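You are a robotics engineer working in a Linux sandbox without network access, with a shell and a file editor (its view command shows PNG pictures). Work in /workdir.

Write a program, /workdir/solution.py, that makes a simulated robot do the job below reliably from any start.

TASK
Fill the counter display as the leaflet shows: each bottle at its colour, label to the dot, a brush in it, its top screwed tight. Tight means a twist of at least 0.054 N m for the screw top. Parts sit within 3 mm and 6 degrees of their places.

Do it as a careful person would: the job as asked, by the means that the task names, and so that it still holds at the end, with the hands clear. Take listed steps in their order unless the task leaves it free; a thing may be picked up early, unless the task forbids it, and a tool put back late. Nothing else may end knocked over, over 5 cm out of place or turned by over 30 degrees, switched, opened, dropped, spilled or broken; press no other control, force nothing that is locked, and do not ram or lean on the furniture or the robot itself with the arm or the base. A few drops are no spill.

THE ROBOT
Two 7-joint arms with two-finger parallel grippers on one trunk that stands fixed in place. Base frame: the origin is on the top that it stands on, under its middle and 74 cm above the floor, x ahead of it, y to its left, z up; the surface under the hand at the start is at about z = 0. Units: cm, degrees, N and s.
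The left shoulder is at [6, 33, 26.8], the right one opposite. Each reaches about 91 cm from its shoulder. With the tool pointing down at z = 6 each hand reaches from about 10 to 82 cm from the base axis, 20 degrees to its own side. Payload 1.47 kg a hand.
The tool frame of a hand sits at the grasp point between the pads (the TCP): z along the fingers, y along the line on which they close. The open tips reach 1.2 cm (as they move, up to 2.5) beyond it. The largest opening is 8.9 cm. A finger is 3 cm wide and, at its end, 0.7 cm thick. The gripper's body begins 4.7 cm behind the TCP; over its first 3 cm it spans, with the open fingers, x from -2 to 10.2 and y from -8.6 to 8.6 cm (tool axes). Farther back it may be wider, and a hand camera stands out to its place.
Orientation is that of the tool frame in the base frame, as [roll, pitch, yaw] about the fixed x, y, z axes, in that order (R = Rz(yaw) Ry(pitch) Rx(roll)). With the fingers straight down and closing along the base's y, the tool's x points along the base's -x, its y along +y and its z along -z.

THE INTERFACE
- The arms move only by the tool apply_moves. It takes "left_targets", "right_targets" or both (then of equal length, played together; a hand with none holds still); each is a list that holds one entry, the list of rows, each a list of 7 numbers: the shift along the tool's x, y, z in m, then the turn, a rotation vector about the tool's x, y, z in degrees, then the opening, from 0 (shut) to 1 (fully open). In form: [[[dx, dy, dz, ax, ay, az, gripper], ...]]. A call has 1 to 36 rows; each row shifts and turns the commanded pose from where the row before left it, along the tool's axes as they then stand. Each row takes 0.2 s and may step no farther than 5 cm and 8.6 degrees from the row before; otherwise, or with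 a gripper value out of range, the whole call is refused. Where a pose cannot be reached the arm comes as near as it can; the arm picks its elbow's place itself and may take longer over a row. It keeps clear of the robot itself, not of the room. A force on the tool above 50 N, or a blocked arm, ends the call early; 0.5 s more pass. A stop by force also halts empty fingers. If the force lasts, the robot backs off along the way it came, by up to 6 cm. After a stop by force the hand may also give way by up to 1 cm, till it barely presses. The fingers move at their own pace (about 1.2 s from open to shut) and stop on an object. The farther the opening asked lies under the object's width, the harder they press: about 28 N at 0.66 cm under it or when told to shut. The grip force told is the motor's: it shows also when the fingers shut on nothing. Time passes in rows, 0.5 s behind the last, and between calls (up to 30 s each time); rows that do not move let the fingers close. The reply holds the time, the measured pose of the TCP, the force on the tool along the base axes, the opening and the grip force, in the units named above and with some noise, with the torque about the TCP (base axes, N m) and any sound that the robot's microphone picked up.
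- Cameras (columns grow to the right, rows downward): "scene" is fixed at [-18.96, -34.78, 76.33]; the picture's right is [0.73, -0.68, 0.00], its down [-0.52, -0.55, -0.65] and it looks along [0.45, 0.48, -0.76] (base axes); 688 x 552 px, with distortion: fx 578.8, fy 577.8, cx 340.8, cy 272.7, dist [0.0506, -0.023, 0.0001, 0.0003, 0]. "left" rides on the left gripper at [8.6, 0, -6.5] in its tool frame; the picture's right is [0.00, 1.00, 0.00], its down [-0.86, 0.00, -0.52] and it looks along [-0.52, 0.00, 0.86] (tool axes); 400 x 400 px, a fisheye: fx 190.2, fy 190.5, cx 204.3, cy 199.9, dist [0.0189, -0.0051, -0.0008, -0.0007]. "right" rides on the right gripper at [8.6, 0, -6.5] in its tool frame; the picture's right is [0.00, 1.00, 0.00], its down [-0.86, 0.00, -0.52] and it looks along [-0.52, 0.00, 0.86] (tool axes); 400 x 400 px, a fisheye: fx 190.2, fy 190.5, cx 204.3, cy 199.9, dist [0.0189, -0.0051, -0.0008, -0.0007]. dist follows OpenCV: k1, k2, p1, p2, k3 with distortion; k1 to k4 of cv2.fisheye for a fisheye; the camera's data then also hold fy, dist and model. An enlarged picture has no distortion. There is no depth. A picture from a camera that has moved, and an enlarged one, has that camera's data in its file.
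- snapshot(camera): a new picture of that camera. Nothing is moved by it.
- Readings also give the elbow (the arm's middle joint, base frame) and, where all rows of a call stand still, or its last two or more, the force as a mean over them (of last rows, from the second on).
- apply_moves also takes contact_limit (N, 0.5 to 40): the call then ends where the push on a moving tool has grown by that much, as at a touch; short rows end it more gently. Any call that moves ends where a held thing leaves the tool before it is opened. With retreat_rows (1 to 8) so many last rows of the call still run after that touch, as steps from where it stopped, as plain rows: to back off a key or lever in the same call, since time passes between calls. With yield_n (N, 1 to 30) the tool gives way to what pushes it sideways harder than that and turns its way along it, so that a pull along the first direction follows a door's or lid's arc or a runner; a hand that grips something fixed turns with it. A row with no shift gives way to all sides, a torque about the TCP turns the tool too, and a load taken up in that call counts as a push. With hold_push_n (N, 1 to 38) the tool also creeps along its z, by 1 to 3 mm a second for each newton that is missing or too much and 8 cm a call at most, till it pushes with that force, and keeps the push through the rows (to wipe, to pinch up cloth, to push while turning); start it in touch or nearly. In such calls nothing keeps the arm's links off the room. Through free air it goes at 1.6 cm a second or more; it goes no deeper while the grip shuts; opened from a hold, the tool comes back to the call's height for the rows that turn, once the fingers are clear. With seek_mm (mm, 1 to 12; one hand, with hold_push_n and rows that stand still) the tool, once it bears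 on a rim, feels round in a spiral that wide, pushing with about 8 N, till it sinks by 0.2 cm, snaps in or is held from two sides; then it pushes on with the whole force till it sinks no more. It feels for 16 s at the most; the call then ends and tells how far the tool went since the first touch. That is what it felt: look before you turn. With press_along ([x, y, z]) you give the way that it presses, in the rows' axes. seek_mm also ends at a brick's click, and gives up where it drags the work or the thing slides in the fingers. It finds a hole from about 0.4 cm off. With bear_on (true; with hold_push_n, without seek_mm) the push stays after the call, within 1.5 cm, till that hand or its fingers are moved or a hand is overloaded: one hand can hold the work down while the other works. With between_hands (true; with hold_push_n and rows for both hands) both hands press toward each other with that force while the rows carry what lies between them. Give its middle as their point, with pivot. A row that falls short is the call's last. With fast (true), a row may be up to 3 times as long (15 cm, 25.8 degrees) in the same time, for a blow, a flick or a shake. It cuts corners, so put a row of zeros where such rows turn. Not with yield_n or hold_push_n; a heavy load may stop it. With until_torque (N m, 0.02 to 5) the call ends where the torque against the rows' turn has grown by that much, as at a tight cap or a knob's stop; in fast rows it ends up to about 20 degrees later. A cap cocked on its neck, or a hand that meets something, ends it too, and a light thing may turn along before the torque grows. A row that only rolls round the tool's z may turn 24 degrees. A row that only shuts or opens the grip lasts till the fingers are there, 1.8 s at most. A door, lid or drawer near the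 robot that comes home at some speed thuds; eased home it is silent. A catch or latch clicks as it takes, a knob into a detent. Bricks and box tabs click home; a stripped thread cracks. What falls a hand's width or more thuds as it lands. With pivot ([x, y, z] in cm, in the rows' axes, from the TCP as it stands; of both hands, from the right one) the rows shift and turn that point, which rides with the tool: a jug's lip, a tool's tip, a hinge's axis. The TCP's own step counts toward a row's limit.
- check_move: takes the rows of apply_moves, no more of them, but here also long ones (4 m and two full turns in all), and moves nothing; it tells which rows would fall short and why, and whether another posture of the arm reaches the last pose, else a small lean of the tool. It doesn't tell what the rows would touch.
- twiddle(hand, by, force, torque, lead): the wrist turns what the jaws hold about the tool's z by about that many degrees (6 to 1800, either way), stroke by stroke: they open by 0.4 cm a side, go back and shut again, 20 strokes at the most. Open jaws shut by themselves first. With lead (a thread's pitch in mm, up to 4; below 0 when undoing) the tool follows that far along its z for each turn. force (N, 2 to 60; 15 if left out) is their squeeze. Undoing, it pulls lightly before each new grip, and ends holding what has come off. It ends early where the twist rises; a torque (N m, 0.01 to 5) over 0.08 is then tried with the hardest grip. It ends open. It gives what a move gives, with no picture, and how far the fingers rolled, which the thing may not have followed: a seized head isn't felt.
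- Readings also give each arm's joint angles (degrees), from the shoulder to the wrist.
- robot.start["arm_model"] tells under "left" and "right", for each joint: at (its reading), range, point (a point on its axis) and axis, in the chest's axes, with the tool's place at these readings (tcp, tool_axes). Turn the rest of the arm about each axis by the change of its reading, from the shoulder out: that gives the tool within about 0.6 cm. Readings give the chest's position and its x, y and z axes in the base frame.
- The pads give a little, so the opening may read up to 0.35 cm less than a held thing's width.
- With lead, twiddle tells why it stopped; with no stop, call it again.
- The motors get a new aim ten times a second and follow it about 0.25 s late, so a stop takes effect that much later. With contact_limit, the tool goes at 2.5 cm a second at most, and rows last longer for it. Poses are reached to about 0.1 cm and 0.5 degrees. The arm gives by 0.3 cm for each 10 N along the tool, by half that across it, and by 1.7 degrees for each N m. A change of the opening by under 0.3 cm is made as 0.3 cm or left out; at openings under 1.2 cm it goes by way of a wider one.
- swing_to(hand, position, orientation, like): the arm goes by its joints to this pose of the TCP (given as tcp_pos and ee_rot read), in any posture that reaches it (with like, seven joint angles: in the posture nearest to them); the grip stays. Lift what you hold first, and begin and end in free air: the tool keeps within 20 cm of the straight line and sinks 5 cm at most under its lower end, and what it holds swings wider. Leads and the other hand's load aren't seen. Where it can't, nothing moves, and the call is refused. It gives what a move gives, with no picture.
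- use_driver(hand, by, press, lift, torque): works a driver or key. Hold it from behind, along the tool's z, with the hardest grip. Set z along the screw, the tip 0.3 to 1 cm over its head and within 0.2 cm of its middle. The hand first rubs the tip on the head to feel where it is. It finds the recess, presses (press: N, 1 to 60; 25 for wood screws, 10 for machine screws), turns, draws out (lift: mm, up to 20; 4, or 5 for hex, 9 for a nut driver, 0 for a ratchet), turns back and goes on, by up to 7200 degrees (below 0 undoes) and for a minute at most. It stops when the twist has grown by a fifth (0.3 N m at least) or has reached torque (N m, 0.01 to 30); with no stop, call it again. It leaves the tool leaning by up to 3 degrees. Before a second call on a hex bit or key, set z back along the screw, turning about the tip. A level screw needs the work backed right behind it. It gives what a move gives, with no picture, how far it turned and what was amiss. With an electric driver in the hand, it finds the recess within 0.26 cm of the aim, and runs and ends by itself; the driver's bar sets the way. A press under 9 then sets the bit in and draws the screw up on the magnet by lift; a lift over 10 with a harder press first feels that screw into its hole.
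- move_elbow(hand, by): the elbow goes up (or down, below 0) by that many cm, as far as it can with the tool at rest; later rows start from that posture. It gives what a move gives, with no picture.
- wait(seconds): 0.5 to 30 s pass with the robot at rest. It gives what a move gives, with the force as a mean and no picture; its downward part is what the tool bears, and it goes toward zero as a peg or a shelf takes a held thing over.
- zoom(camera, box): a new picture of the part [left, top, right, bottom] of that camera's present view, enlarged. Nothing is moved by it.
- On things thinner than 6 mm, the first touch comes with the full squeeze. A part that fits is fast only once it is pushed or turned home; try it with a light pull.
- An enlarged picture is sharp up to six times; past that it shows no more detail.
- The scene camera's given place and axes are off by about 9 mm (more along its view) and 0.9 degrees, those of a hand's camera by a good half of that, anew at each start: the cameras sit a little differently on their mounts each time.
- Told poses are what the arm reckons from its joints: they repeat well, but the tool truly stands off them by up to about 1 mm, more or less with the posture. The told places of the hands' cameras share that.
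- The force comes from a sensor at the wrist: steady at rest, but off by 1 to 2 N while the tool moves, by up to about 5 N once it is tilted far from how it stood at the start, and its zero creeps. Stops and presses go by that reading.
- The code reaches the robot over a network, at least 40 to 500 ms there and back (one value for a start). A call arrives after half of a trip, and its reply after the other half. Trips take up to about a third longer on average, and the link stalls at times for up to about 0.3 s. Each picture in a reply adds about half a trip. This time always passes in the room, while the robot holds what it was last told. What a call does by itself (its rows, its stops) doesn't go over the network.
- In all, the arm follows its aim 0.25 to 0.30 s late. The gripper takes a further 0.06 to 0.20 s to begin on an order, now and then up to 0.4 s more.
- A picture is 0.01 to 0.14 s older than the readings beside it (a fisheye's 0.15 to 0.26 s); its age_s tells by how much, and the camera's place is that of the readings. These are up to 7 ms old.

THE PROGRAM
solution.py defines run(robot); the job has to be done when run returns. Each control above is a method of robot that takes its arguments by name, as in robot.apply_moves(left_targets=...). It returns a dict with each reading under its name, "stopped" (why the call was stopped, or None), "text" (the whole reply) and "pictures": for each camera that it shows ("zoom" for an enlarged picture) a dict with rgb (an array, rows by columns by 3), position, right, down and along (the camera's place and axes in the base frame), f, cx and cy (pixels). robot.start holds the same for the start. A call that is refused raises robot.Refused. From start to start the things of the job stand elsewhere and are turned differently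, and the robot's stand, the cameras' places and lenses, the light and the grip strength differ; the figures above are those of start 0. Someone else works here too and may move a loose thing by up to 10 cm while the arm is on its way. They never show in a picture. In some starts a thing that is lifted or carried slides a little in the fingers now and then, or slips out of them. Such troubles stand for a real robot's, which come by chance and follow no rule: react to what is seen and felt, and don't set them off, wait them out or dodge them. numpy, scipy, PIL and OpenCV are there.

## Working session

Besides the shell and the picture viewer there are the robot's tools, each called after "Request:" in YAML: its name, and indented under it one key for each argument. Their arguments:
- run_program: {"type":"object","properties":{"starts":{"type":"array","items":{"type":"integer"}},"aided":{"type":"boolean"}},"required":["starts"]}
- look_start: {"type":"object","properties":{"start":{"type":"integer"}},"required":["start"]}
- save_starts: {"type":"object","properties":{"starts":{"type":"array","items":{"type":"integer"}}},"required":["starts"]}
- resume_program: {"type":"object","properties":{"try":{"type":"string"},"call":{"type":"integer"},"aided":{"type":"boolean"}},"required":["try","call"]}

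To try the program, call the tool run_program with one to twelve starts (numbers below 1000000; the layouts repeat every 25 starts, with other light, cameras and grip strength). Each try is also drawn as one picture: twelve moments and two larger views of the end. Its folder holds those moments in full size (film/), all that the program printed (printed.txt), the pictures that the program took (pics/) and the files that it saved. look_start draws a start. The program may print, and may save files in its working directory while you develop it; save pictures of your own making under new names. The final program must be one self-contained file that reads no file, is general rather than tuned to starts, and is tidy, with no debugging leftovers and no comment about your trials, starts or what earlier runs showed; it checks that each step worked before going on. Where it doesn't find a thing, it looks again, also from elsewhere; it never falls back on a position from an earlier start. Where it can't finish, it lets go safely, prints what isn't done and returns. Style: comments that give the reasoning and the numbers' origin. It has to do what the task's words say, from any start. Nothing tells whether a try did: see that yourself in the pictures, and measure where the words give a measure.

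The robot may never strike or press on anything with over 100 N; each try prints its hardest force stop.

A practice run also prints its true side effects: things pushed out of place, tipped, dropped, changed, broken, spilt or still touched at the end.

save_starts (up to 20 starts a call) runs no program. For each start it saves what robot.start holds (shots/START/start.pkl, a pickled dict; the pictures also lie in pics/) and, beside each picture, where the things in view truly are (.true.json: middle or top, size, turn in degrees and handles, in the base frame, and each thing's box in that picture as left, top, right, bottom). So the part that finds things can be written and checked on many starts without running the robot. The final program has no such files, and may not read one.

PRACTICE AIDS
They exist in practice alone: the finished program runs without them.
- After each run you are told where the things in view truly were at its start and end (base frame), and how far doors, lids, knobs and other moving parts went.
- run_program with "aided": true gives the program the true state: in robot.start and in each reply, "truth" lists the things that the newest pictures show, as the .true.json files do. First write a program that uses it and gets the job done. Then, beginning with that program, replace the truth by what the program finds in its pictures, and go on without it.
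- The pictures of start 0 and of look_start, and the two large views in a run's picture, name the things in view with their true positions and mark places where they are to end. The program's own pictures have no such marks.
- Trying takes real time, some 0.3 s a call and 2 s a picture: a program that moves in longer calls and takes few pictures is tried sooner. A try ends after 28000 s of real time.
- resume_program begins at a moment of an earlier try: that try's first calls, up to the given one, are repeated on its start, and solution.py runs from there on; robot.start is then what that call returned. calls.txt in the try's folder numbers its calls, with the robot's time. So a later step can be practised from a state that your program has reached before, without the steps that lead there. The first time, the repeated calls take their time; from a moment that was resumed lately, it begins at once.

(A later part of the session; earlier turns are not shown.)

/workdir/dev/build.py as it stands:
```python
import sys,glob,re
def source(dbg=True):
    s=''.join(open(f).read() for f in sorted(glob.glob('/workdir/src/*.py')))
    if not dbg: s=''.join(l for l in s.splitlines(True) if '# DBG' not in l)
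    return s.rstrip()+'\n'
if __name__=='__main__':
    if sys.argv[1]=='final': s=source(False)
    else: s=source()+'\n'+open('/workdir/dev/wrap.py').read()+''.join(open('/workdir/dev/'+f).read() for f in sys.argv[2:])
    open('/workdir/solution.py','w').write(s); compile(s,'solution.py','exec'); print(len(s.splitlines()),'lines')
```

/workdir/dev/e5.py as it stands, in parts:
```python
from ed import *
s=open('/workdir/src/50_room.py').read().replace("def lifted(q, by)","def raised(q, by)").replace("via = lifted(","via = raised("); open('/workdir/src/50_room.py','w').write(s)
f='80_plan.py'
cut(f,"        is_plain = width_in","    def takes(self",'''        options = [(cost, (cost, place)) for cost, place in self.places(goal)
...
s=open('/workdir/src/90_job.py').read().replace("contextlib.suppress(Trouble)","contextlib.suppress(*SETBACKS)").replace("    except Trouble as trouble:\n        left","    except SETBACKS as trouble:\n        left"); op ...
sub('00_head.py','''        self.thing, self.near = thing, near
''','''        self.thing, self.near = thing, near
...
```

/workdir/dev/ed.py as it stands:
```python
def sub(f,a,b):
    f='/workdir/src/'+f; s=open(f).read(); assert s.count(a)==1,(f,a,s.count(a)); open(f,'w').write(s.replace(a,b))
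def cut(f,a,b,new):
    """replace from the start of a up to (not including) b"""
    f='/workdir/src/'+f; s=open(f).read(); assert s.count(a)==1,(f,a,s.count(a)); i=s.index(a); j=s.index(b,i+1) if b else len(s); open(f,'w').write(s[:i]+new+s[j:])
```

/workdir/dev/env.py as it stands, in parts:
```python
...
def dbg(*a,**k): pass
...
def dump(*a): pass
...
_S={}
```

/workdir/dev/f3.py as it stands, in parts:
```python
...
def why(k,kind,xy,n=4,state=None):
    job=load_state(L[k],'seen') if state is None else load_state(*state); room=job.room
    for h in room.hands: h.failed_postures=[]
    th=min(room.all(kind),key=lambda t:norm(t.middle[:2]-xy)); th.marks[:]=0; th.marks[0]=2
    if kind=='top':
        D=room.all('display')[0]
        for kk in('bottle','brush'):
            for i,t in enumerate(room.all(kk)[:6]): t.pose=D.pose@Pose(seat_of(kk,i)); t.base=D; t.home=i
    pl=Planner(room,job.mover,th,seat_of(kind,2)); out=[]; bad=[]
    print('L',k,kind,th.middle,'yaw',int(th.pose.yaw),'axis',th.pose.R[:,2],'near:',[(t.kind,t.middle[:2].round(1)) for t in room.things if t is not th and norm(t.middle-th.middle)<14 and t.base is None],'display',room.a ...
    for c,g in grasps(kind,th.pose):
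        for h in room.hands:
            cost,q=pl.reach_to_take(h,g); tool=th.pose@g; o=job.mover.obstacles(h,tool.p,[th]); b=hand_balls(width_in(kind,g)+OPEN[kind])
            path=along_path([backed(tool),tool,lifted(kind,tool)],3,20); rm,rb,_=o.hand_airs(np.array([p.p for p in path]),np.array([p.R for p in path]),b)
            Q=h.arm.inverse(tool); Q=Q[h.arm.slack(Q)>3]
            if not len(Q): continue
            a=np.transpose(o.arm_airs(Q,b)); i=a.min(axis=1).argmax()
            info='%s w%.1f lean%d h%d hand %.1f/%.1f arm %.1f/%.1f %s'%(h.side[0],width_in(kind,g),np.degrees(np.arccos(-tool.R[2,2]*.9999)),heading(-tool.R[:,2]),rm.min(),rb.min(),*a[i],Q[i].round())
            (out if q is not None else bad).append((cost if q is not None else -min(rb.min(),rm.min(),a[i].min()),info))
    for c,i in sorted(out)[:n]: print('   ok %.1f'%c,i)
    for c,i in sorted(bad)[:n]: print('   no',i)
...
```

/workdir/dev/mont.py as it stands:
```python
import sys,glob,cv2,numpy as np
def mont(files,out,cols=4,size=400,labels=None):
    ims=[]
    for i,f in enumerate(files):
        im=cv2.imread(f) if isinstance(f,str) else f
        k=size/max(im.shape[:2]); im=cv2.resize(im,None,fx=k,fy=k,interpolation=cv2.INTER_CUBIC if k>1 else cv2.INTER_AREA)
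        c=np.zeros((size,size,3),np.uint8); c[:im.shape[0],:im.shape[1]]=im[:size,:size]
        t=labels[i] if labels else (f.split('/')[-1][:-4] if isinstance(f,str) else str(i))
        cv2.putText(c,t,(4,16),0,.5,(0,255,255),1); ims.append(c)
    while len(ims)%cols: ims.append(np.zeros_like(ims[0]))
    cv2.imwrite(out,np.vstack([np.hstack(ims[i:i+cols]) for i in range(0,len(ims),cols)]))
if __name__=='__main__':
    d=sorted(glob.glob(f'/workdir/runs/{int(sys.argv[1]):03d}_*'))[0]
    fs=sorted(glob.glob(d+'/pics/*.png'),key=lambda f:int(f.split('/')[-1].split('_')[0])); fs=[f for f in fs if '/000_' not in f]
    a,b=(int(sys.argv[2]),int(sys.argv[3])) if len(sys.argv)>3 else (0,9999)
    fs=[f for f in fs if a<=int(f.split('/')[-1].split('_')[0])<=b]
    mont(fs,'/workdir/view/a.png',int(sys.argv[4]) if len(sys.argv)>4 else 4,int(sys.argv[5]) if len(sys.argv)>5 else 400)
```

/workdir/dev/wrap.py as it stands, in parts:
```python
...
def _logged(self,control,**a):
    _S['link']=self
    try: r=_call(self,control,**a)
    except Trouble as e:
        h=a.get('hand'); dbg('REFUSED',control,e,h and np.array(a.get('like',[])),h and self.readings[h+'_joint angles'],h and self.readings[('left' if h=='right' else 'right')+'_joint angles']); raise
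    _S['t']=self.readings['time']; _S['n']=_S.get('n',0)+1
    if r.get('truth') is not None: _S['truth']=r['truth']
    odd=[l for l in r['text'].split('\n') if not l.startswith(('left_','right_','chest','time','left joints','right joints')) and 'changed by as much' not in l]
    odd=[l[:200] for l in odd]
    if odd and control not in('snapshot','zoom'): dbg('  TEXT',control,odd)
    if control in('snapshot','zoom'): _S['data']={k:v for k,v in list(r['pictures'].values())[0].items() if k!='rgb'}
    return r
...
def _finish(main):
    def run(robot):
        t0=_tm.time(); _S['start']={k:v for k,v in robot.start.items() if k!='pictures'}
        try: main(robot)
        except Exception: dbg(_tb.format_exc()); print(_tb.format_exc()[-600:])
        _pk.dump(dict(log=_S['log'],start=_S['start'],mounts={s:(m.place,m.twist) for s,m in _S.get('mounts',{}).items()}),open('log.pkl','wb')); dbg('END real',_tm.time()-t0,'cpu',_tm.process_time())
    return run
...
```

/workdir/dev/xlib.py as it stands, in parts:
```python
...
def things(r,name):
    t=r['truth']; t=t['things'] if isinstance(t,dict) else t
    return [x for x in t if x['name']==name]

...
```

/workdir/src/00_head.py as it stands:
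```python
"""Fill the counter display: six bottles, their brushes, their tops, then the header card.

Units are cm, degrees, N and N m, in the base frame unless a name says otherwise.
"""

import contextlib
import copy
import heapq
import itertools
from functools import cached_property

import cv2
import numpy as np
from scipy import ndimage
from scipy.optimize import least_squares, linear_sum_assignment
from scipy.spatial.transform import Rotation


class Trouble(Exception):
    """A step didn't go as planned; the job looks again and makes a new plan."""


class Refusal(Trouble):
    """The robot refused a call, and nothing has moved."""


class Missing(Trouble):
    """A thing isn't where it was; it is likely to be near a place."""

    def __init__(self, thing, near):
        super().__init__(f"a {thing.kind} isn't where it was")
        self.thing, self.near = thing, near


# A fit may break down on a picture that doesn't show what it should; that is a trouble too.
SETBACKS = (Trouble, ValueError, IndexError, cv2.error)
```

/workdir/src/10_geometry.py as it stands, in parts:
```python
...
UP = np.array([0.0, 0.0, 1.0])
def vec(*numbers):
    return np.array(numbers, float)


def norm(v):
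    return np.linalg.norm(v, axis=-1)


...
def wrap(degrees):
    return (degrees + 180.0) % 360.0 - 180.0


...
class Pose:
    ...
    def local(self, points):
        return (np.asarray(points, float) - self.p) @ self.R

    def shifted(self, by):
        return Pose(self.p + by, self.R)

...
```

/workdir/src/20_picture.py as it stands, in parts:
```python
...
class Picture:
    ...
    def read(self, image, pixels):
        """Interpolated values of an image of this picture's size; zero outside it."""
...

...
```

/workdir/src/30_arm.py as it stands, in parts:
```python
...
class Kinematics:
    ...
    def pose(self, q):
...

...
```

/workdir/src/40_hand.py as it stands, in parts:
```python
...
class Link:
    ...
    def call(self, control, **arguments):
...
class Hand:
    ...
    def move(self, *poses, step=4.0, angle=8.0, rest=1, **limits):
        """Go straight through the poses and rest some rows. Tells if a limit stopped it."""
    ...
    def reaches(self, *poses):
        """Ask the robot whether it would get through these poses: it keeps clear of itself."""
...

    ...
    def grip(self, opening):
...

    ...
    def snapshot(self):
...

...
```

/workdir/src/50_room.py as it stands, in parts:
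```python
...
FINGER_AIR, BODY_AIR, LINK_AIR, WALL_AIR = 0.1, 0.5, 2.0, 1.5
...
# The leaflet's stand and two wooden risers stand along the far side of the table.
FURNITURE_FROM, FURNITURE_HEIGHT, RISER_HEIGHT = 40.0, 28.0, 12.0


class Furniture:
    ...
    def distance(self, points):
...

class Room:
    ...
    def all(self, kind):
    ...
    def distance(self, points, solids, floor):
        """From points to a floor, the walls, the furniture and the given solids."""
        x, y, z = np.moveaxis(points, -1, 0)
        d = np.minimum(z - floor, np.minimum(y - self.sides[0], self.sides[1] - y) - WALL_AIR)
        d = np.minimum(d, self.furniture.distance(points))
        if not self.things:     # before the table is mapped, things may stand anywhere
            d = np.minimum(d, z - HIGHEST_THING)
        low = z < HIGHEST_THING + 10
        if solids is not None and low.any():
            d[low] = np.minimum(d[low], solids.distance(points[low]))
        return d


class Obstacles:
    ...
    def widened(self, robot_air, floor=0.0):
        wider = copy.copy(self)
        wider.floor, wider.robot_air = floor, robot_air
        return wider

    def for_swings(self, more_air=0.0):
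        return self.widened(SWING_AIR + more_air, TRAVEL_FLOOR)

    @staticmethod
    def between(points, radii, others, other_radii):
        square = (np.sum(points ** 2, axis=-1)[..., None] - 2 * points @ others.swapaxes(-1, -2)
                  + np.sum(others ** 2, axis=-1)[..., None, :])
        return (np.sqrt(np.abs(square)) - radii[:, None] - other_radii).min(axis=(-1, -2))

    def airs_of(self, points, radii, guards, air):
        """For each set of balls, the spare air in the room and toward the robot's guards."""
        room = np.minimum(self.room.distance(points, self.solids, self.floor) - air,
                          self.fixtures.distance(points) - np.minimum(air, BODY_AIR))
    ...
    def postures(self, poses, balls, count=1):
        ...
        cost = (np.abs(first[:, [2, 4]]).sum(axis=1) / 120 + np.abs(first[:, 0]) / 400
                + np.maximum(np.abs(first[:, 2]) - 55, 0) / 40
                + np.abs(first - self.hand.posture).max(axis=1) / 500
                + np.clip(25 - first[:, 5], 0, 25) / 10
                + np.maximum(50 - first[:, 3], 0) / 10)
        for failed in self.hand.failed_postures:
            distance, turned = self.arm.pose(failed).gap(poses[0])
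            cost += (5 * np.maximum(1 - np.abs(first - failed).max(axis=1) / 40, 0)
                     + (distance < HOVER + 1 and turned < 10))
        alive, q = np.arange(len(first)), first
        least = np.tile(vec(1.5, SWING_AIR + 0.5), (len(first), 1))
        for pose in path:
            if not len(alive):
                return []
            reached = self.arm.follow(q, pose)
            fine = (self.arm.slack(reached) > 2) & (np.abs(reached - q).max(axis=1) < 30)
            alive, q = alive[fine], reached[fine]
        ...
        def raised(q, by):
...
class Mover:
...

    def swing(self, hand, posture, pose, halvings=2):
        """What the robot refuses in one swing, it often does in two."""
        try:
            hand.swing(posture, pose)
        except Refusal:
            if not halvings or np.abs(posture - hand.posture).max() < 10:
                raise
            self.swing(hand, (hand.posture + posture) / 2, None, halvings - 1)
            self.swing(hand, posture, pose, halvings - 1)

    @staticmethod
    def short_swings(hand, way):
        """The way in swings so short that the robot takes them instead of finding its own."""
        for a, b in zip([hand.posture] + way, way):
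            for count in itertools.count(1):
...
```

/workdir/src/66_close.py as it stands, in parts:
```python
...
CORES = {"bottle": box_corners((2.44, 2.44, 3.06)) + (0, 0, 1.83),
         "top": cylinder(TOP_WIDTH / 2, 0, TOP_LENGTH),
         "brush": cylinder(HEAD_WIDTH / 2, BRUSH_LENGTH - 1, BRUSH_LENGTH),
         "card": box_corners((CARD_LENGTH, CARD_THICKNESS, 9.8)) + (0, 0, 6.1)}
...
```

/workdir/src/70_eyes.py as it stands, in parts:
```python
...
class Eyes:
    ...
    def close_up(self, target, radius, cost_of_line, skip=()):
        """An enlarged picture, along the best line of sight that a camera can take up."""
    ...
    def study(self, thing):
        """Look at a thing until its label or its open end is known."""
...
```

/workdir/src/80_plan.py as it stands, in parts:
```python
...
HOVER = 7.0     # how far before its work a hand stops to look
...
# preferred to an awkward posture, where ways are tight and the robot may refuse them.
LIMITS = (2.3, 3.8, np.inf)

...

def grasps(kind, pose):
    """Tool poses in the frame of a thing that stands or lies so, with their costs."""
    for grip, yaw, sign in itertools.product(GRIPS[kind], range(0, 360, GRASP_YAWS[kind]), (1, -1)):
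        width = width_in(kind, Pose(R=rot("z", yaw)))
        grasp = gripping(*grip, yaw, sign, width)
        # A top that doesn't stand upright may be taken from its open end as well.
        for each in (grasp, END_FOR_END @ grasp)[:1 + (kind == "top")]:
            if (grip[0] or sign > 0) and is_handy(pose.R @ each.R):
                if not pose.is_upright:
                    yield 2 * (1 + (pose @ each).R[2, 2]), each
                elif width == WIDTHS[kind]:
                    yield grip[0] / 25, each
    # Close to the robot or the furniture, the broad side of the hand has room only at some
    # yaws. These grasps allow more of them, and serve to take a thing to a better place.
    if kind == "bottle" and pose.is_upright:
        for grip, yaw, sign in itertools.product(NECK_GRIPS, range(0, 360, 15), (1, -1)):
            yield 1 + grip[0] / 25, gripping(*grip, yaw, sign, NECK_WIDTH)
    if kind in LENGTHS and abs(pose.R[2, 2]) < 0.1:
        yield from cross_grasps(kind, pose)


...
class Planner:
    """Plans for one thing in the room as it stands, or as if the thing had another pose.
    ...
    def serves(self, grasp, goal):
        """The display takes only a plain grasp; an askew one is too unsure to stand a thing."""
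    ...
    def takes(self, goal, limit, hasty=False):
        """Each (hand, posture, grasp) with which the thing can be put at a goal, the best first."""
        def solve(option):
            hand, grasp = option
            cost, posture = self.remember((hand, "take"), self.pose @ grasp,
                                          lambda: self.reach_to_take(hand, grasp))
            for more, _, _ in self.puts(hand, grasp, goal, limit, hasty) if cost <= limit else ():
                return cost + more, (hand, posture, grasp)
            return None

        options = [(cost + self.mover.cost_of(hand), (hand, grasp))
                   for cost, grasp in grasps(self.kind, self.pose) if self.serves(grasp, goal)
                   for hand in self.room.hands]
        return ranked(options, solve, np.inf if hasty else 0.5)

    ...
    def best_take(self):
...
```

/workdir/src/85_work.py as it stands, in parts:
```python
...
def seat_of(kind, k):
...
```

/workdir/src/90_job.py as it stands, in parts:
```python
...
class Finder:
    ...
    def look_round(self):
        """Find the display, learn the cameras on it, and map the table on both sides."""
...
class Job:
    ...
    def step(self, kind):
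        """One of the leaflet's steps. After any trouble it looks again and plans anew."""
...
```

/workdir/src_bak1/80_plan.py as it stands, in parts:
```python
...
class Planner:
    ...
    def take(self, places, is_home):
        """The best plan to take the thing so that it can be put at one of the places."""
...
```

```bash
cd /workdir/runs; grep -h "gripped card" 0[23]*/trace.txt | awk '{print $5}' | sort | uniq -c; awk '$1>=990 && $1<=1320' 036_start156/trace.txt | cut -c1-200 | head -30;  awk '$1>=1270 && $1<=1330' 036_start157/trace.txt | cut -c1-250 | head -30
```

```text
      1 0.14
     14 0.15
      9 0.16
      9 0.17
990 gripped brush left 1.2 [-0.01  0.01 -0.02]
992   TEXT apply_moves ['stopped in row 3 (left hand): the held thing left the tool; the commanded pose is now the measured one']
992 TROUBLE a brush isn't where it was
1026 spots [0.78 0.77 0.77 0.7  0.5  0.45 0.45 0.43 0.24 0.24 0.23 0.19 0.16 0.15 0.15 0.15 0.15 0.15]
1033 recognise [ 27.27 -29.     0.  ] [0.47 0.47 0.46 0.45 0.36 0.46]
1040 recognise [ 27.27 -29.     0.  ] [0.4  0.39 0.28 0.35 0.32 0.32]
1046 recognise [ 27.6 -29.    0. ] [0.47 0.47 0.44 0.42 0.35 0.46]
1052 recognise [ 27.6 -29.    0. ] [0.41 0.42 0.32 0.37 0.36 0.41]
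1058 recognise [ 27.93 -29.     0.  ] [0.44 0.45 0.42 0.39 0.35 0.44]
1129 spots [0.75 0.75 0.74 0.36 0.29 0.27 0.27 0.17 0.16 0.16 0.15 0.15 0.14 0.14 0.13 0.13 0.13 0.12]
1136 recognise [49.71 18.85  0.  ] [ 0.23  0.14  0.28  0.07 -0.    0.18]
1150 recognise [ 49.71 -38.24   0.  ] [0.41 0.34 0.41 0.27 0.19 0.33]
1179 recognise [-1.11 37.    0.  ] [0.13 0.15 0.12 0.25 0.08 0.21]
1199 recognise [  2.19 -41.87   0.  ] [0.   0.   0.   0.01 0.   0.  ]
1202 recognise [ -2.1  -41.54   0.  ] [0. 0. 0. 0. 0. 0.]
1213 recognise [ -1.44 -20.42   0.  ] [0. 0. 0. 0. 0. 0.]
1227 recognise [ -0.78 -38.57   0.  ] [0.01 0.03 0.03 0.04 0.   0.  ]
1249 recognise [45.75  3.01  0.  ] [0.49 0.43 0.41 0.45 0.35 0.47]
1253 recognise [45.75  3.01  0.  ] [0.39 0.38 0.27 0.42 0.3  0.43]
1258 recognise [ 27.6  -29.66   0.  ] [0.4  0.41 0.23 0.29 0.29 0.44]
1261 recognise [ 27.93 -29.66   0.  ] [0.37 0.17 0.17 0.28 0.26 0.37]
1276   TEXT swing_to ['stops so far: 1, the hardest at 50 N', 'stopped (left hand): the force on the tool passed its limit at 50 N (the readings are from after the stop); the commanded pose is now the
1276 view failed the left arm's swing ended early: stopped (left hand): the force on the tool passed its limit at 50 N (the readings are from after the stop); the commanded pose is now the measured on
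1279   TEXT swing_to ['stops so far: 1, the hardest at 50 N']
1281   TEXT swing_to ['stops so far: 1, the hardest at 50 N']
1282   TEXT swing_to ['stops so far: 1, the hardest at 50 N']
1284   TEXT swing_to ['stops so far: 1, the hardest at 50 N']
1286   TEXT swing_to ['stops so far: 1, the hardest at 50 N']
1288   TEXT apply_moves ['stops so far: 1, the hardest at 50 N']
1288 recognise [49.05 48.88  0.  ] [0.32 0.31 0.28 0.07 0.   0.18]
1272 confirm bottle 0.26 [ 0.32 -0.38  0.  ] 7.2 0.74
1272   TEXT check_move ["right hand would fall short: row 5 (row 5: the arm would meet the robot's body; short by 1.1 cm and 0.0 degrees; another posture of the arm reaches the last pose)"]
1272 TROUBLE the right arm would fall short from this posture
1285 REFUSED swing_to it found no way there; nothing moved [-144.14   77.19   62.11  159.79 -119.1   -35.13   26.97] [-144.5, 42.4, 89.6, 148.8, -127.9, -30.1, 47.7] [-155.3, -78.3, -66.8, 165.9, 129.9, -86.5, -99.6]
1293 REFUSED swing_to it found no way there; nothing moved [-144.14   77.19   62.11  159.79 -119.1   -35.13   26.97] [10.5, -78.8, -72.7, 175.4, 30.5, 18.4, -96.4] [-155.3, -78.3, -66.8, 165.9, 129.9, -86.5, -99.6]
1295 REFUSED swing_to it found no way there; nothing moved [-144.14   77.19   62.11  159.79 -119.1   -35.13   26.97] [-56.1, -1.0, -15.6, 167.8, -42.1, -8.3, -36.3] [-155.3, -78.2, -66.8, 165.9, 129.9, -86.5, -99.6]
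1314 REFUSED swing_to it found no way there; nothing moved [-116.9   100.27   65.79  152.88 -158.19  -36.63   47.64] [-128.2, 68.0, 98.8, 147.7, -149.2, -32.5, 63.0] [-155.3, -78.3, -66.8, 165.9, 129.9, -86.5, -99.6]
1319 REFUSED swing_to it found no way there; nothing moved [-116.9   100.27   65.79  152.88 -158.19  -36.63   47.64] [22.1, -80.1, -75.1, 175.6, 38.5, 43.0, -117.4] [-155.3, -78.3, -66.8, 165.9, 129.9, -86.5, -99.6]
1322   TEXT swing_to ['stops so far: 1, the hardest at 50 N', 'stopped (left hand): the force on the tool passed its limit at 50 N (the readings are from after the stop); the commanded pose is now the measured one']
1324   TEXT apply_moves ['stops so far: 1, the hardest at 50 N']
1325   TEXT swing_to ['stops so far: 1, the hardest at 50 N']
1327   TEXT swing_to ['stops so far: 1, the hardest at 50 N']
1329   TEXT swing_to ['stops so far: 1, the hardest at 50 N']
```

```bash
cd /workdir/runs; grep -n " 12[67][0-9]\.[0-9] s" 036_start156/calls.txt | cut -d: -f2; echo; grep -n " 13[12][0-9]\.[0-9] s" 036_start157/calls.txt | cut -d: -f2; for f in $(grep -l "left the tool" 0*/trace.txt); do echo $f; grep -B3 "left the tool" $f | grep -v "head pan\|in reach" | cut -c1-140; done 2>/dev/null | tail -80
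```

```text
700 1260.1 s swing_to
701 1261.3 s apply_moves
702 1261.8 s zoom
703 1264.6 s swing_to
704 1267.5 s swing_to
705 1269.5 s swing_to
706 1271.7 s swing_to
707 1273.9 s swing_to
708 1275.7 s swing_to
709 1278.7 s swing_to

845 1310.1 s swing_to
846 1311.5 s swing_to
847 1313.7 s swing_to
848 1319.3 s swing_to
849 1322.0 s swing_to
850 1323.9 s apply_moves
851 1325.3 s swing_to
852 1327.2 s swing_to
853 1329.1 s swing_to
024_start3/trace.txt
1002 gripped bottle right 2.79 [ 0.03 -0.01 -0.02]
1004 PUT home (array([ 23.51, -29.18,   1.2 ]), array([ 13., -38.,  -4., 166.,   0.,  67.,  10.]))
1008   TEXT swing_to ['stopped (right hand): the held thing left the tool; the commanded pose is now the measured one']
026_start14/trace.txt
1474 screw 876.55 124.29 -0.03 [-0.5  0.4  1.5] 9.07
1475   TEXT apply_moves ['stopped in row 2 (left hand): the torque grew by the amount asked; the commanded pose is now the measured one']
1475 screw 878.55 122.29 -0.03 [-0.8  0.3  1.1] 9.08
1476   TEXT apply_moves ['stopped in row 5 (left hand): the held thing left the tool; the commanded pose is now the measured one']
026_start7/trace.txt
787 screw 872.59 117.31 -0.02 [0.1 1.3 0.4] 8.31
788   TEXT apply_moves ['stopped in row 3 (right hand): the torque grew by the amount asked; the commanded pose is now the measured one']
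788 screw 876.19 113.71 0.07 [1.1 0.3 1.2] 8.36
789   TEXT apply_moves ['stopped in row 1 (right hand): the held thing left the tool; the commanded pose is now the measured one']
--
1309 screw 918.19 117.21 -0.02 [-0.6  1.5  1.2] 7.89
1310   TEXT apply_moves ['stopped in row 3 (right hand): the torque grew by the amount asked; the commanded pose is now the measured one']
1310 screw 923.58 111.82 0.04 [-0.3  1.5  0.7] 7.91
1312   TEXT apply_moves ['stopped in row 3 (right hand): the held thing left the tool; the commanded pose is now the measured one']
028_start110/trace.txt
566 confirm bottle 0.89 [ 0.08 -0.05  0.  ] 0.31 0.87
574 gripped bottle left 2.79 [0.07 0.01 0.04]
575   TEXT apply_moves ['stopped in row 3 (left hand): the held thing left the tool; the commanded pose is now the measured one']
029_start115/trace.txt
482 gripped bottle right 2.81 [-0.   -0.01 -0.02]
035_start126/trace.txt
967 TAKE bottle 0 [15.86 42.92  1.85] left lean 58.0 [ 55.  13. -56. 143. -10.  85. 162.]
994 confirm bottle 0.73 [-0.04 -0.01  0.  ] 0.86 0.9
1000   TEXT apply_moves ['stopped in row 1 (left hand): the held thing left the tool; the commanded pose is now the measured one']
--
1126 confirm bottle 0.36 [ 1.18 -0.42  0.  ] 42.51 0.26
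1132 gripped bottle left 0.92 [-0.04  0.03 -0.04]
1132   TEXT apply_moves ['stopped in row 2 (left hand): the held thing left the tool; the commanded pose is now the measured one']
--
1182 confirm bottle 0.49 [ 0.92 -0.6   0.  ] 37.86 0.26
1188 gripped bottle left 0.92 [ 0.    0.02 -0.1 ]
1188   TEXT apply_moves ['stopped in row 2 (left hand): the held thing left the tool; the commanded pose is now the measured one']
--
1237 confirm bottle 0.41 [ 1.25 -0.19  0.  ] 42.66 0.26
1242 gripped bottle left 0.88 [ 0.01  0.01 -0.11]
1243   TEXT apply_moves ['stopped in row 2 (left hand): the held thing left the tool; the commanded pose is now the measured one']
035_start132/trace.txt
868 confirm bottle 0.26 [-0.1  -0.82  0.  ] 8.75 0.29
875 gripped bottle right 1.08 [-0.06 -0.04 -0.02]
876   TEXT apply_moves ['stopped in row 2 (right hand): the held thing left the tool; the commanded pose is now the measured one']
035_start138/trace.txt
598 gripped bottle right 2.81 [-0.03 -0.04 -0.01]
599 PUT home 2.3 [ 24.36 -13.1    1.2 ] [  48.  -19.   -8.  153.    7.   58. -149.]
600   TEXT apply_moves ['stopped in row 1 (right hand): the held thing left the tool; the commanded pose is now the measured one']
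035_start143/trace.txt
664 gripped bottle right 2.8 [0.03 0.03 0.01]
036_start156/trace.txt
619 gripped bottle right 2.8 [ 0.01 -0.04 -0.03]
621 PUT home 2.3 [15.88  3.95  1.2 ] [ 75.  -7.   0. 144.   0.  43. 165.]
624   TEXT swing_to ['stopped (right hand): the held thing left the tool; the commanded pose is now the measured one']
--
982 confirm brush 0.83 [-0.3 -0.4 -0. ] 0.0 0.88
990 gripped brush left 1.2 [-0.01  0.01 -0.02]
992   TEXT apply_moves ['stopped in row 3 (left hand): the held thing left the tool; the commanded pose is now the measured one']
036_start157/trace.txt
566 gripped bottle left 1.29 [-0.01  0.01  0.01]
568 PUT stand 2.3 [31. 15.  0.] [  42.  -36.    1.  169.  -17.   37. -125.]
570   TEXT swing_to ['stopped (left hand): the held thing left the tool; the commanded pose is now the measured one']
036_start163/trace.txt
338 gripped bottle left 2.79 [ 0.   -0.05 -0.04]
--
1932 gripped card right 0.15 [0.05 0.01 0.02]
036_start174/trace.txt
451 gripped bottle left 2.8 [0.01 0.02 0.  ]
```

```bash
cd /workdir/dev; cat env.py; cat > /workdir/solution.py <<'E'
def run(robot):
    print(robot.start['text'])
    robot.snapshot(camera='scene'); robot.snapshot(camera='left')
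E
python3 - <<'E'
import re
s=open('/workdir/dev/wrap.py').read()
s=s.replace("""    _S['link']=self
    try:""","""    _S['link']=self; q0=control=='swing_to' and self.readings[a['hand']+'_joint angles']
    try:""")
s=s.replace("""    if r.get('truth') is not None""","""    if control=='swing_to':
        _S.setdefault('swings',[]).append(dict(t=_S['t'],hand=a['hand'],q0=q0,like=a['like'],q1=r[a['hand']+'_joint angles'],oq=r[('left' if a['hand']=='right' else 'right')+'_joint angles'],stopped=r['stopped']))
        if r['stopped'] and 'force' in r['stopped']: dbg('CRASH',_S['swings'][-1],r[a['hand']+'_wrist_force'])
    if r.get('truth') is not None""")
s=s.replace("'left joints','right joints'))","'left joints','right joints','head pan','stops so far'))")
s=s.replace("_pk.dump(dict(log=_S['log'],","_pk.dump(dict(swings=_S.get('swings'),log=_S['log'],")
open('/workdir/dev/wrap.py','w').write(s)
E
```

```text
import sys,glob,pickle,time
sys.path.insert(0,'/workdir/dev')
import build
from mont import mont
exec(compile(build.source(),'sol','exec'))
def dbg(*a,**k): pass
np.set_printoptions(precision=2,suppress=True,linewidth=200)
def rpose(r,h): return Pose(r[h+'_tcp_pos'],Rotation.from_euler('xyz',r[h+'_ee_rot'],degrees=True).as_matrix())
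def rundirs(n): return sorted(glob.glob(f'/workdir/runs/{n:03d}_*'),key=lambda d:int(d.split('start')[-1]))
class Run:
    def __init__(s,d):
        s.d=d; s.n=int(d.split('start')[-1]); P=pickle.load(open(d+'/log.pkl','rb')); s.log=P['log']; s.start=P['start']; s.mounts={}
        for h,(p,t) in P['mounts'].items(): m=s.mounts[h]=Mount(); m.place,m.twist=p,t
        s.files=sorted([f for f in glob.glob(d+'/pics/*.png') if '/000_' not in f],key=lambda f:int(f.split('/')[-1].split('_')[0]))[-len(s.log):]
    def pic(s,i):
        e=s.log[i]; p=Picture(dict(e['data'],rgb=cv2.imread(s.files[i])[:,:,::-1].copy()),Pose(*e['tool']),s.mounts[e['side']]); p.e=e; p.n=i; return p
    def truth(s):
        out=[]
        for e in s.log:
            for t in e['truth'] or []:
                if not any(o['name']==t['name'] and norm(vec(*o['centre'])-t['centre'])<.8 for o in out): out.append(t)
        return out
def runs(*ns): return [Run(d) for n in ns for d in rundirs(n)]
def dump(*a): pass
def truth_of(*a): pass
def load_state(run,name):
    d=run.d if hasattr(run,'d') else run; S=pickle.load(open(sorted(glob.glob(f'{d}/state_{name}*.pkl'))[0],'rb')); st=pickle.load(open(d+'/log.pkl','rb'))['start']
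    class R: start=dict(st,**S['readings'],pictures={'left':None,'right':None}); Refused=KeyError
    job=Job(R); room=job.room
    for t in S['things']:
        th=Thing(t['kind'],Pose(*t['pose'])); th.home,th.marks,th.colour=t['home'],t['marks'],t['colour']; room.things.append(th)
    for t,th in zip(S['things'],room.things): th.base=None if t['base'] is None else room.things[t['base']]
    for h,H in zip(S['hands'],room.hands):
        H.load=None if h['load'] is None else room.things[h['load']]; H.hold=h['hold'] and Pose(*h['hold']); H.asked=h['asked']; H.failed_postures=h['failed']; H.mount.place,H.mount.twist=h['mount']
        if H.side==S['working']: job.mover.working=H
    room.sides=S['sides']; job.eyes.dot_colours=S['dots']
    if S['field'] is not None: room.furniture.field=S['field'].astype(float)
    return job
_S={}
```

Request:
resume_program:
  try: "036_start156"
  call: 708

```text
start 156: the program ran to its end; ended at 1277 s after 2 calls; force stops 1, the hardest at 50 N; side effects: none; picture: runs/037_start156/film.png
truly, at the start (base frame, cm): counter display middle [15.8, -8.5, 1.1], turned -90.0 degrees; square bottle middle [36.6, 23.6, 2.5], turned 53.0 degrees; bottle brush insert middle [20.8, -28.9, 3.4], turned -95.0 degrees; square bottle middle [14.2, -44.9, 2.5], turned 100.0 degrees; bottle brush insert middle [20.5, -32.4, 3.4], turned -95.0 degrees; square bottle middle [29.6, 16.1, 2.5], turned -104.0 degrees; bottle brush insert middle [20.2, -35.9, 3.4], turned -95.0 degrees; square bottle middle [13.2, 25.0, 2.5], turned -138.0 degrees; bottle brush insert middle [24.8, -29.3, 3.4], turned -95.0 degrees; square bottle middle [29.0, 29.3, 2.5], turned 63.0 degrees; bottle brush insert middle [24.5,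 -32.8, 3.4], turned -95.0 degrees; square bottle middle [31.6, -42.4, 2.5], turned -114.0 degrees; bottle brush insert middle [24.1, -36.3, 3.4], turned -95.0 degrees; header card middle [35.0, -26.1, 6.1], turned -84.0 degrees; screw top middle [9.4, 13.0, 1.0], turned -80.0 degrees; screw top middle [6.1, 6.3, 1.7], turned -122.0 degrees
truly, at the end (base frame, cm): counter display middle [15.8, -8.5, 1.1], turned -90.0 degrees; square bottle middle [15.8, 4.0, 3.7], turned -90.0 degrees; bottle brush insert middle [15.9, 4.0, 4.5], turned -144.0 degrees; square bottle middle [15.9, -1.0, 3.7], turned -90.0 degrees; bottle brush insert middle [15.8, -6.0, 4.5], turned -157.0 degrees; square bottle middle [15.9, -6.0, 3.7], turned -90.0 degrees; bottle brush insert middle [20.1, -35.8, 3.4], turned -96.0 degrees; square bottle middle [15.8, -11.0, 3.7], turned -90.0 degrees; bottle brush insert middle [15.9, -1.0, 4.5], turned -156.0 degrees; square bottle middle [15.7, -16.0, 3.7], turned -90.0 degrees; bottle brush insert middle [24.4, -32.8, 3.4], turned -85.0 degrees; square bottle middle [15.8, -21.0, 3.7], turned -90.0 degrees; bottle brush insert middle [24.1, -36.2, 3.4], turned -96.0 degrees; header card middle [35.0, -26.1, 6.1], turned -84.0 degrees; screw top middle [9.4, 13.0, 1.0], turned -80.0 degrees; screw top middle [6.1, 6.3, 1.7], turned -122.0 degrees
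time: 1275.7
left_tcp_pos: [78.04, 27.8, 72.34]
left_ee_rot: [-50.7, -54.2, -76.0]
left_wrist_force: [-3.6, 1.5, 2.0]
left_ft_torque: [-0.01, -0.03, 0.05]
left_gripper_width: 0.64
left_finger_force: 0.0
left_joint angles: [-140.4, -60.1, 78.6, 38.9, -10.1, 38.5, 40.0]
left_elbow: [28.51, 21.12, 42.32]
right_tcp_pos: [24.99, -22.04, 106.4]
right_ee_rot: [0.2, -65.0, -150.0]
right_wrist_force: [0.9, -0.1, 0.0]
right_ft_torque: [-0.01, -0.07, 0.07]
right_gripper_width: 3.6
right_finger_force: 0.1
right_joint angles: [29.5, -25.1, 0.0, 55.2, 1.0, 34.9, -0.6]
right_elbow: [-0.7, -36.8, 55.6]
chest position: [0.01, 0.0, 26.81]
chest axes: [[1.0, 0.0, 0.0001], [0.0, 1.0, 0.0], [-0.0001, 0.0, 1.0]]
stops so far: 1, the hardest at 50 N
stopped (left hand): the force on the tool passed its limit at 50 N (the readings are from after the stop); the commanded pose is now the measured one
```

```bash
cd /workdir/runs/037_start156; ls pics film | head -30; cd /workdir/dev; python3 - <<'E'
import cv2,glob,numpy as np
fs=sorted(glob.glob('/workdir/runs/037_start156/pics/*.png'))[-2:]+sorted(glob.glob('/workdir/runs/037_start156/film/*'))[-2:]
ims=[cv2.imread(f) for f in fs]; print(fs)
ims=[cv2.resize(i,(int(i.shape[1]*450/i.shape[0]),450)) for i in ims]
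W=max(ims[0].shape[1]+ims[1].shape[1],ims[2].shape[1]+ims[3].shape[1])
rows=[np.hstack(ims[:2]),np.hstack(ims[2:])]
rows=[np.pad(r,((0,0),(0,W-r.shape[1]),(0,0))) for r in rows]
cv2.imwrite('/workdir/view/a.png',np.vstack(rows))
E
```

```text
film:
00_0s.png
01_47s.png
02_82s.png
03_135s.png
04_215s.png
05_332s.png
06_465s.png
07_636s.png
08_784s.png
09_978s.png
10_1148s.png
11_1277s.png

pics:
773_scene.json
773_scene.png
774_left.json
774_left.png
['/workdir/runs/037_start156/pics/773_scene.png', '/workdir/runs/037_start156/pics/774_left.png', '/workdir/runs/037_start156/film/10_1148s.png', '/workdir/runs/037_start156/film/11_1277s.png']
```

View /workdir/view/a.png

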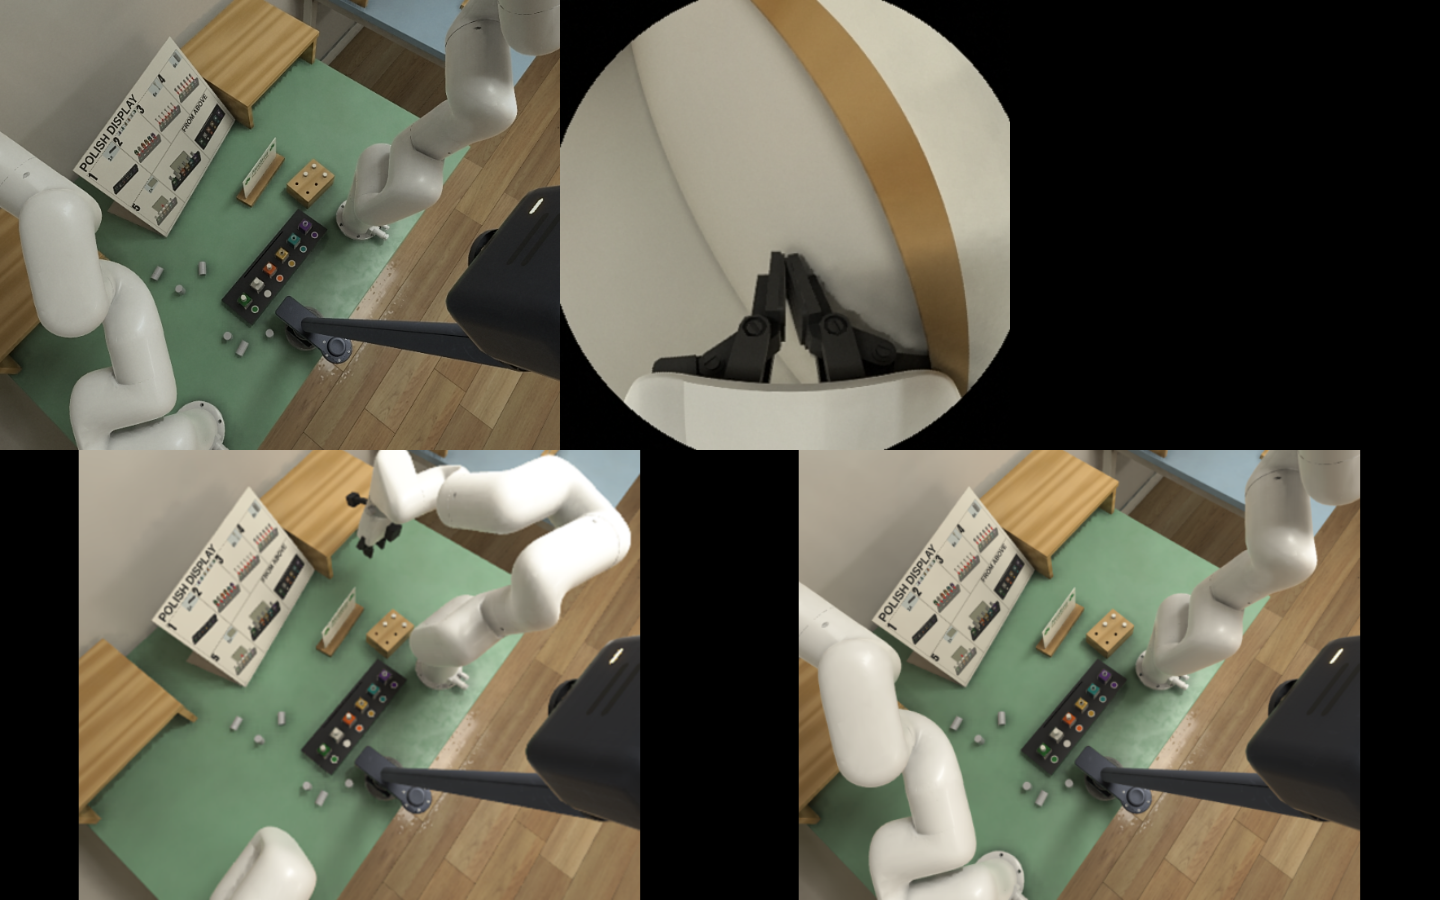

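Request:
resume_program:
  try: "036_start157"
  call: 849

```text
start 157: the program ran to its end; ended at 1314 s after 2 calls; force stops 1, the hardest at 50 N; side effects: none; picture: runs/038_start157/film.png
truly, at the start (base frame, cm): counter display middle [19.1, 8.2, 1.1], turned -88.0 degrees; bottle brush insert middle [19.7, -15.1, 3.4], turned -95.0 degrees; square bottle middle [5.2, -24.0, 2.5], turned 110.0 degrees; bottle brush insert middle [19.4, -18.6, 3.4], turned -95.0 degrees; square bottle middle [44.4, 36.7, 2.5], turned 7.0 degrees; bottle brush insert middle [19.1, -22.1, 3.4], turned -95.0 degrees; square bottle middle [19.7, 47.5, 2.5], turned -100.0 degrees; bottle brush insert middle [23.7, -15.4, 3.4], turned -95.0 degrees; square bottle middle [26.6, 55.6, 2.5], turned -54.0 degrees; bottle brush insert middle [23.4, -18.9, 3.4], turned -95.0 degrees; square bottle middle [26.9, -33.1, 2.5], turned -34.0 degrees; bottle brush insert middle [23.1, -22.4, 3.4], turned -95.0 degrees; header card middle [32.2, -12.1, 6.1], turned -87.0 degrees; screw top middle [28.3, 24.6, 1.7], turned -72.0 degrees; screw top middle [17.1, 31.0, 1.0], turned 82.0 degrees; screw top middle [37.4, 22.6, 1.7], turned -90.0 degrees
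truly, at the end (base frame, cm): counter display middle [19.1, 8.2, 1.1], turned -88.0 degrees; square bottle middle [18.8, 20.7, 3.7], turned -88.0 degrees; bottle brush insert middle [19.7, -15.1, 3.4], turned -95.0 degrees; square bottle middle [5.2, -24.0, 2.5], turned 110.0 degrees; bottle brush insert middle [19.4, -18.6, 3.4], turned -95.0 degrees; square bottle middle [19.0, 10.7, 3.7], turned -88.0 degrees; bottle brush insert middle [19.1, -22.1, 3.4], turned -95.0 degrees; square bottle middle [19.1, 5.7, 3.7], turned -88.0 degrees; bottle brush insert middle [23.7, -15.4, 3.4], turned -95.0 degrees; bottle brush insert middle [23.4, -18.9, 3.4], turned -95.0 degrees; bottle brush insert middle [23.1, -22.4, 3.4], turned -95.0 degrees; header card middle [32.2, -12.1, 6.1], turned -87.0 degrees; screw top middle [28.3, 24.6, 1.7], turned -72.0 degrees; screw top middle [17.1, 31.0, 1.0], turned 82.0 degrees; screw top middle [37.4, 22.6, 1.7], turned -90.0 degrees; screw top middle [27.3, 36.7, 1.0], turned -37.0 degrees
time: 1312.8
left_tcp_pos: [25.4, 56.74, 2.86]
left_ee_rot: [-172.3, 7.6, -44.6]
left_wrist_force: [-0.7, -1.5, 6.0]
left_ft_torque: [-0.2, 0.06, -0.01]
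left_gripper_width: 4.68
left_finger_force: 1.4
left_joint angles: [-32.8, -6.2, -22.0, 166.5, -39.9, 13.4, -61.4]
left_elbow: [6.3, 35.5, 56.51]
right_tcp_pos: [4.11, -21.44, 10.96]
right_ee_rot: [-180.0, 14.8, 110.2]
right_wrist_force: [-0.1, -0.5, -0.2]
right_ft_torque: [0.08, 0.0, 0.02]
right_gripper_width: 4.65
right_finger_force: 0.1
right_joint angles: [-155.0, -78.3, -66.9, 165.9, 129.8, -86.4, -99.4]
right_elbow: [29.59, -16.71, 34.7]
chest position: [-0.01, 0.01, 26.79]
chest axes: [[1.0, -0.0001, 0.0], [0.0001, 1.0, 0.0001], [0.0, -0.0001, 1.0]]
stops so far: 1, the hardest at 50 N
stopped (left hand): the force on the tool passed its limit at 50 N (the readings are from after the stop); the commanded pose is now the measured one
```

```bash
cd /workdir/dev; python3 - <<'E'
from ed import *
sub('50_room.py','''FURNITURE_FROM, FURNITURE_HEIGHT, RISER_HEIGHT = 40.0, 28.0, 12.0
''','''FURNITURE_FROM, FURNITURE_HEIGHT, RISER_HEIGHT = 40.0, 28.0, 12.0
FAR_SIDE, NEAR_SIDE = 66.0, -38.0   # a wall stands behind them; the robot's back is unseen
''')
sub('50_room.py','''        d = np.minimum(z - floor, np.minimum(y - self.sides[0], self.sides[1] - y) - WALL_AIR)
        d = np.minimum(d, self.furniture.distance(points))
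''','''        d = np.min([y - self.sides[0], self.sides[1] - y, x - NEAR_SIDE, FAR_SIDE - x], axis=0)
        d = np.min([d - WALL_AIR, z - floor, self.furniture.distance(points)], axis=0)
''')
sub('50_room.py','''            self.swing(hand, (hand.posture + posture) / 2, None, halvings - 1)
            self.swing(hand, posture, pose, halvings - 1)
''','''            self.swing(hand, (hand.posture + posture) / 2, None, halvings - 1)
            self.swing(hand, posture, pose, halvings - 1)
''')
cut('50_room.py','''    def swing(self, hand, posture, pose, halvings=2):''','''    @staticmethod
    def short_swings''','''    def swing(self, hand, posture, pose, halvings=2):
        """What the robot refuses in one swing, it often does in two."""
        try:
            hand.swing(posture, pose)
        except Refusal:
            if not halvings or np.abs(posture - hand.posture).max() < 10:
                raise
            self.swing(hand, (hand.posture + posture) / 2, None, halvings - 1)
            self.swing(hand, posture, pose, halvings - 1)
        if np.abs(posture - hand.posture).max() > 35:
            dbg("OTHER POSTURE", posture, hand.posture)  # DBG
            raise Refusal("the robot chose another posture, from which the way isn't checked")

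''')
sub('00_head.py','''"""The robot refused a call, and nothing has moved."""''','''"""The robot won't move as it is asked to; nothing has been touched."""''')
sub('80_plan.py','LIMITS = (2.3, 3.8, np.inf)','LIMITS = (2.3, 3.8, 5.3, 7.0, np.inf)')
sub('80_plan.py','def grasps(kind, pose):','def grasps(kind, pose, is_cramped):')
sub('80_plan.py','''    if kind == "bottle" and pose.is_upright:
        for grip''','''    if kind == "bottle" and pose.is_upright and is_cramped:
        for grip''')
sub('80_plan.py','''                   for cost, grasp in grasps(self.kind, self.pose) if self.serves(grasp, goal)
                   for hand in self.room.hands]''','''                   for cost, grasp in grasps(self.kind, self.pose, limit > LIMITS[0])
                   if self.serves(grasp, goal) for hand in self.room.hands]''')
sub('50_room.py','''+ (distance < HOVER + 1 and turned < 10))''','''+ 2 * (distance < HOVER + 1 and turned < 10))''')
E
sed -i 's/grasps(kind,th.pose)/grasps(kind,th.pose,True)/' f3.py
cat > drop0.py <<'E'

def _do(self):
    self.finder.look_round(); dump(self,'seen'); self.step('bottle')
    room=self.room; D=room.all('display')[0]; rng=np.random.default_rng(int(abs(D.pose.p[0]*1e4)))
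    for kind in('brush','top','card'):
        for n,thing in enumerate(list(room.all(kind))):
            if kind=='top' and n>3: break
            try:
                self.eyes.study(thing); seat=seat_of(kind,n)
                plan=Planner(room,self.mover,thing,seat).best_take(); hand=plan[0]
                self.worker.take(thing,*plan)
                if hand.load is None: continue
                f=0 if (rng.random()<.35 and kind!='top') or kind=='card' else rng.random()**(1.5 if kind=='brush' else .7)
                if f:
                    hand.move(hand.aim.raised(max(0,15-hand.aim.p[2])),rest=0)
                    by=(D.pose.at(seat)-hand.aim.p)*(1,1,0)*f
                    if not hand.reaches(hand.aim.shifted(by)): by=by*0
                    hand.move(hand.aim.shifted(by),rest=0)
                at=(hand.pose@hand.hold).at(CORES[kind].mean(axis=0)); hand.load=None; hand.grip(hand.width+1.5); room.things.remove(thing)
                self.link.call('wait',seconds=1.5); before=list(_S['truth'])
                t=at*(1,1,0)+UP*2.5
                self.eyes.close_up(t,12 if kind=='card' else 8,from_above); a=len(_S['log'])-1
                N={'brush':'bottle brush insert','top':'screw top','card':'header card'}[kind]
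                T=[x for x in _S['truth'] if x['name']==N and not any(norm(vec(*x['centre'])-o.pose.at((0,0,{'brush':2.6,'top':1.7,'card':5.5}[kind])))<1 for o in room.all(kind)) and not any(norm(vec(*x['centre'])-c)<.5 for c in _S.get('old',[]))]
                T=min(T,key=lambda x:norm(vec(*x['centre'])[:2]-at[:2]),default=None)
                if T:
                    c=vec(*T['centre']); _S.setdefault('old',[]).append(c)
                    self.eyes.close_up(c,10 if kind=='card' else 5,lambda l:abs(l[2]-.82)*8+1)
                dbg('DROP',kind,'f',f,'from',at,'pic',a,'->',T and (c,'moved',round(norm((c-at)[:2]),1),'tilt',T['tilt'],'rack',room.all('rack')[0].pose.local(c),'disp',D.pose.local(c)))
            except SETBACKS as e: dbg('TROUBLE',e)
Job.do=_do
E
python3 build.py dev drop0.py
```

```text
2758 lines
```

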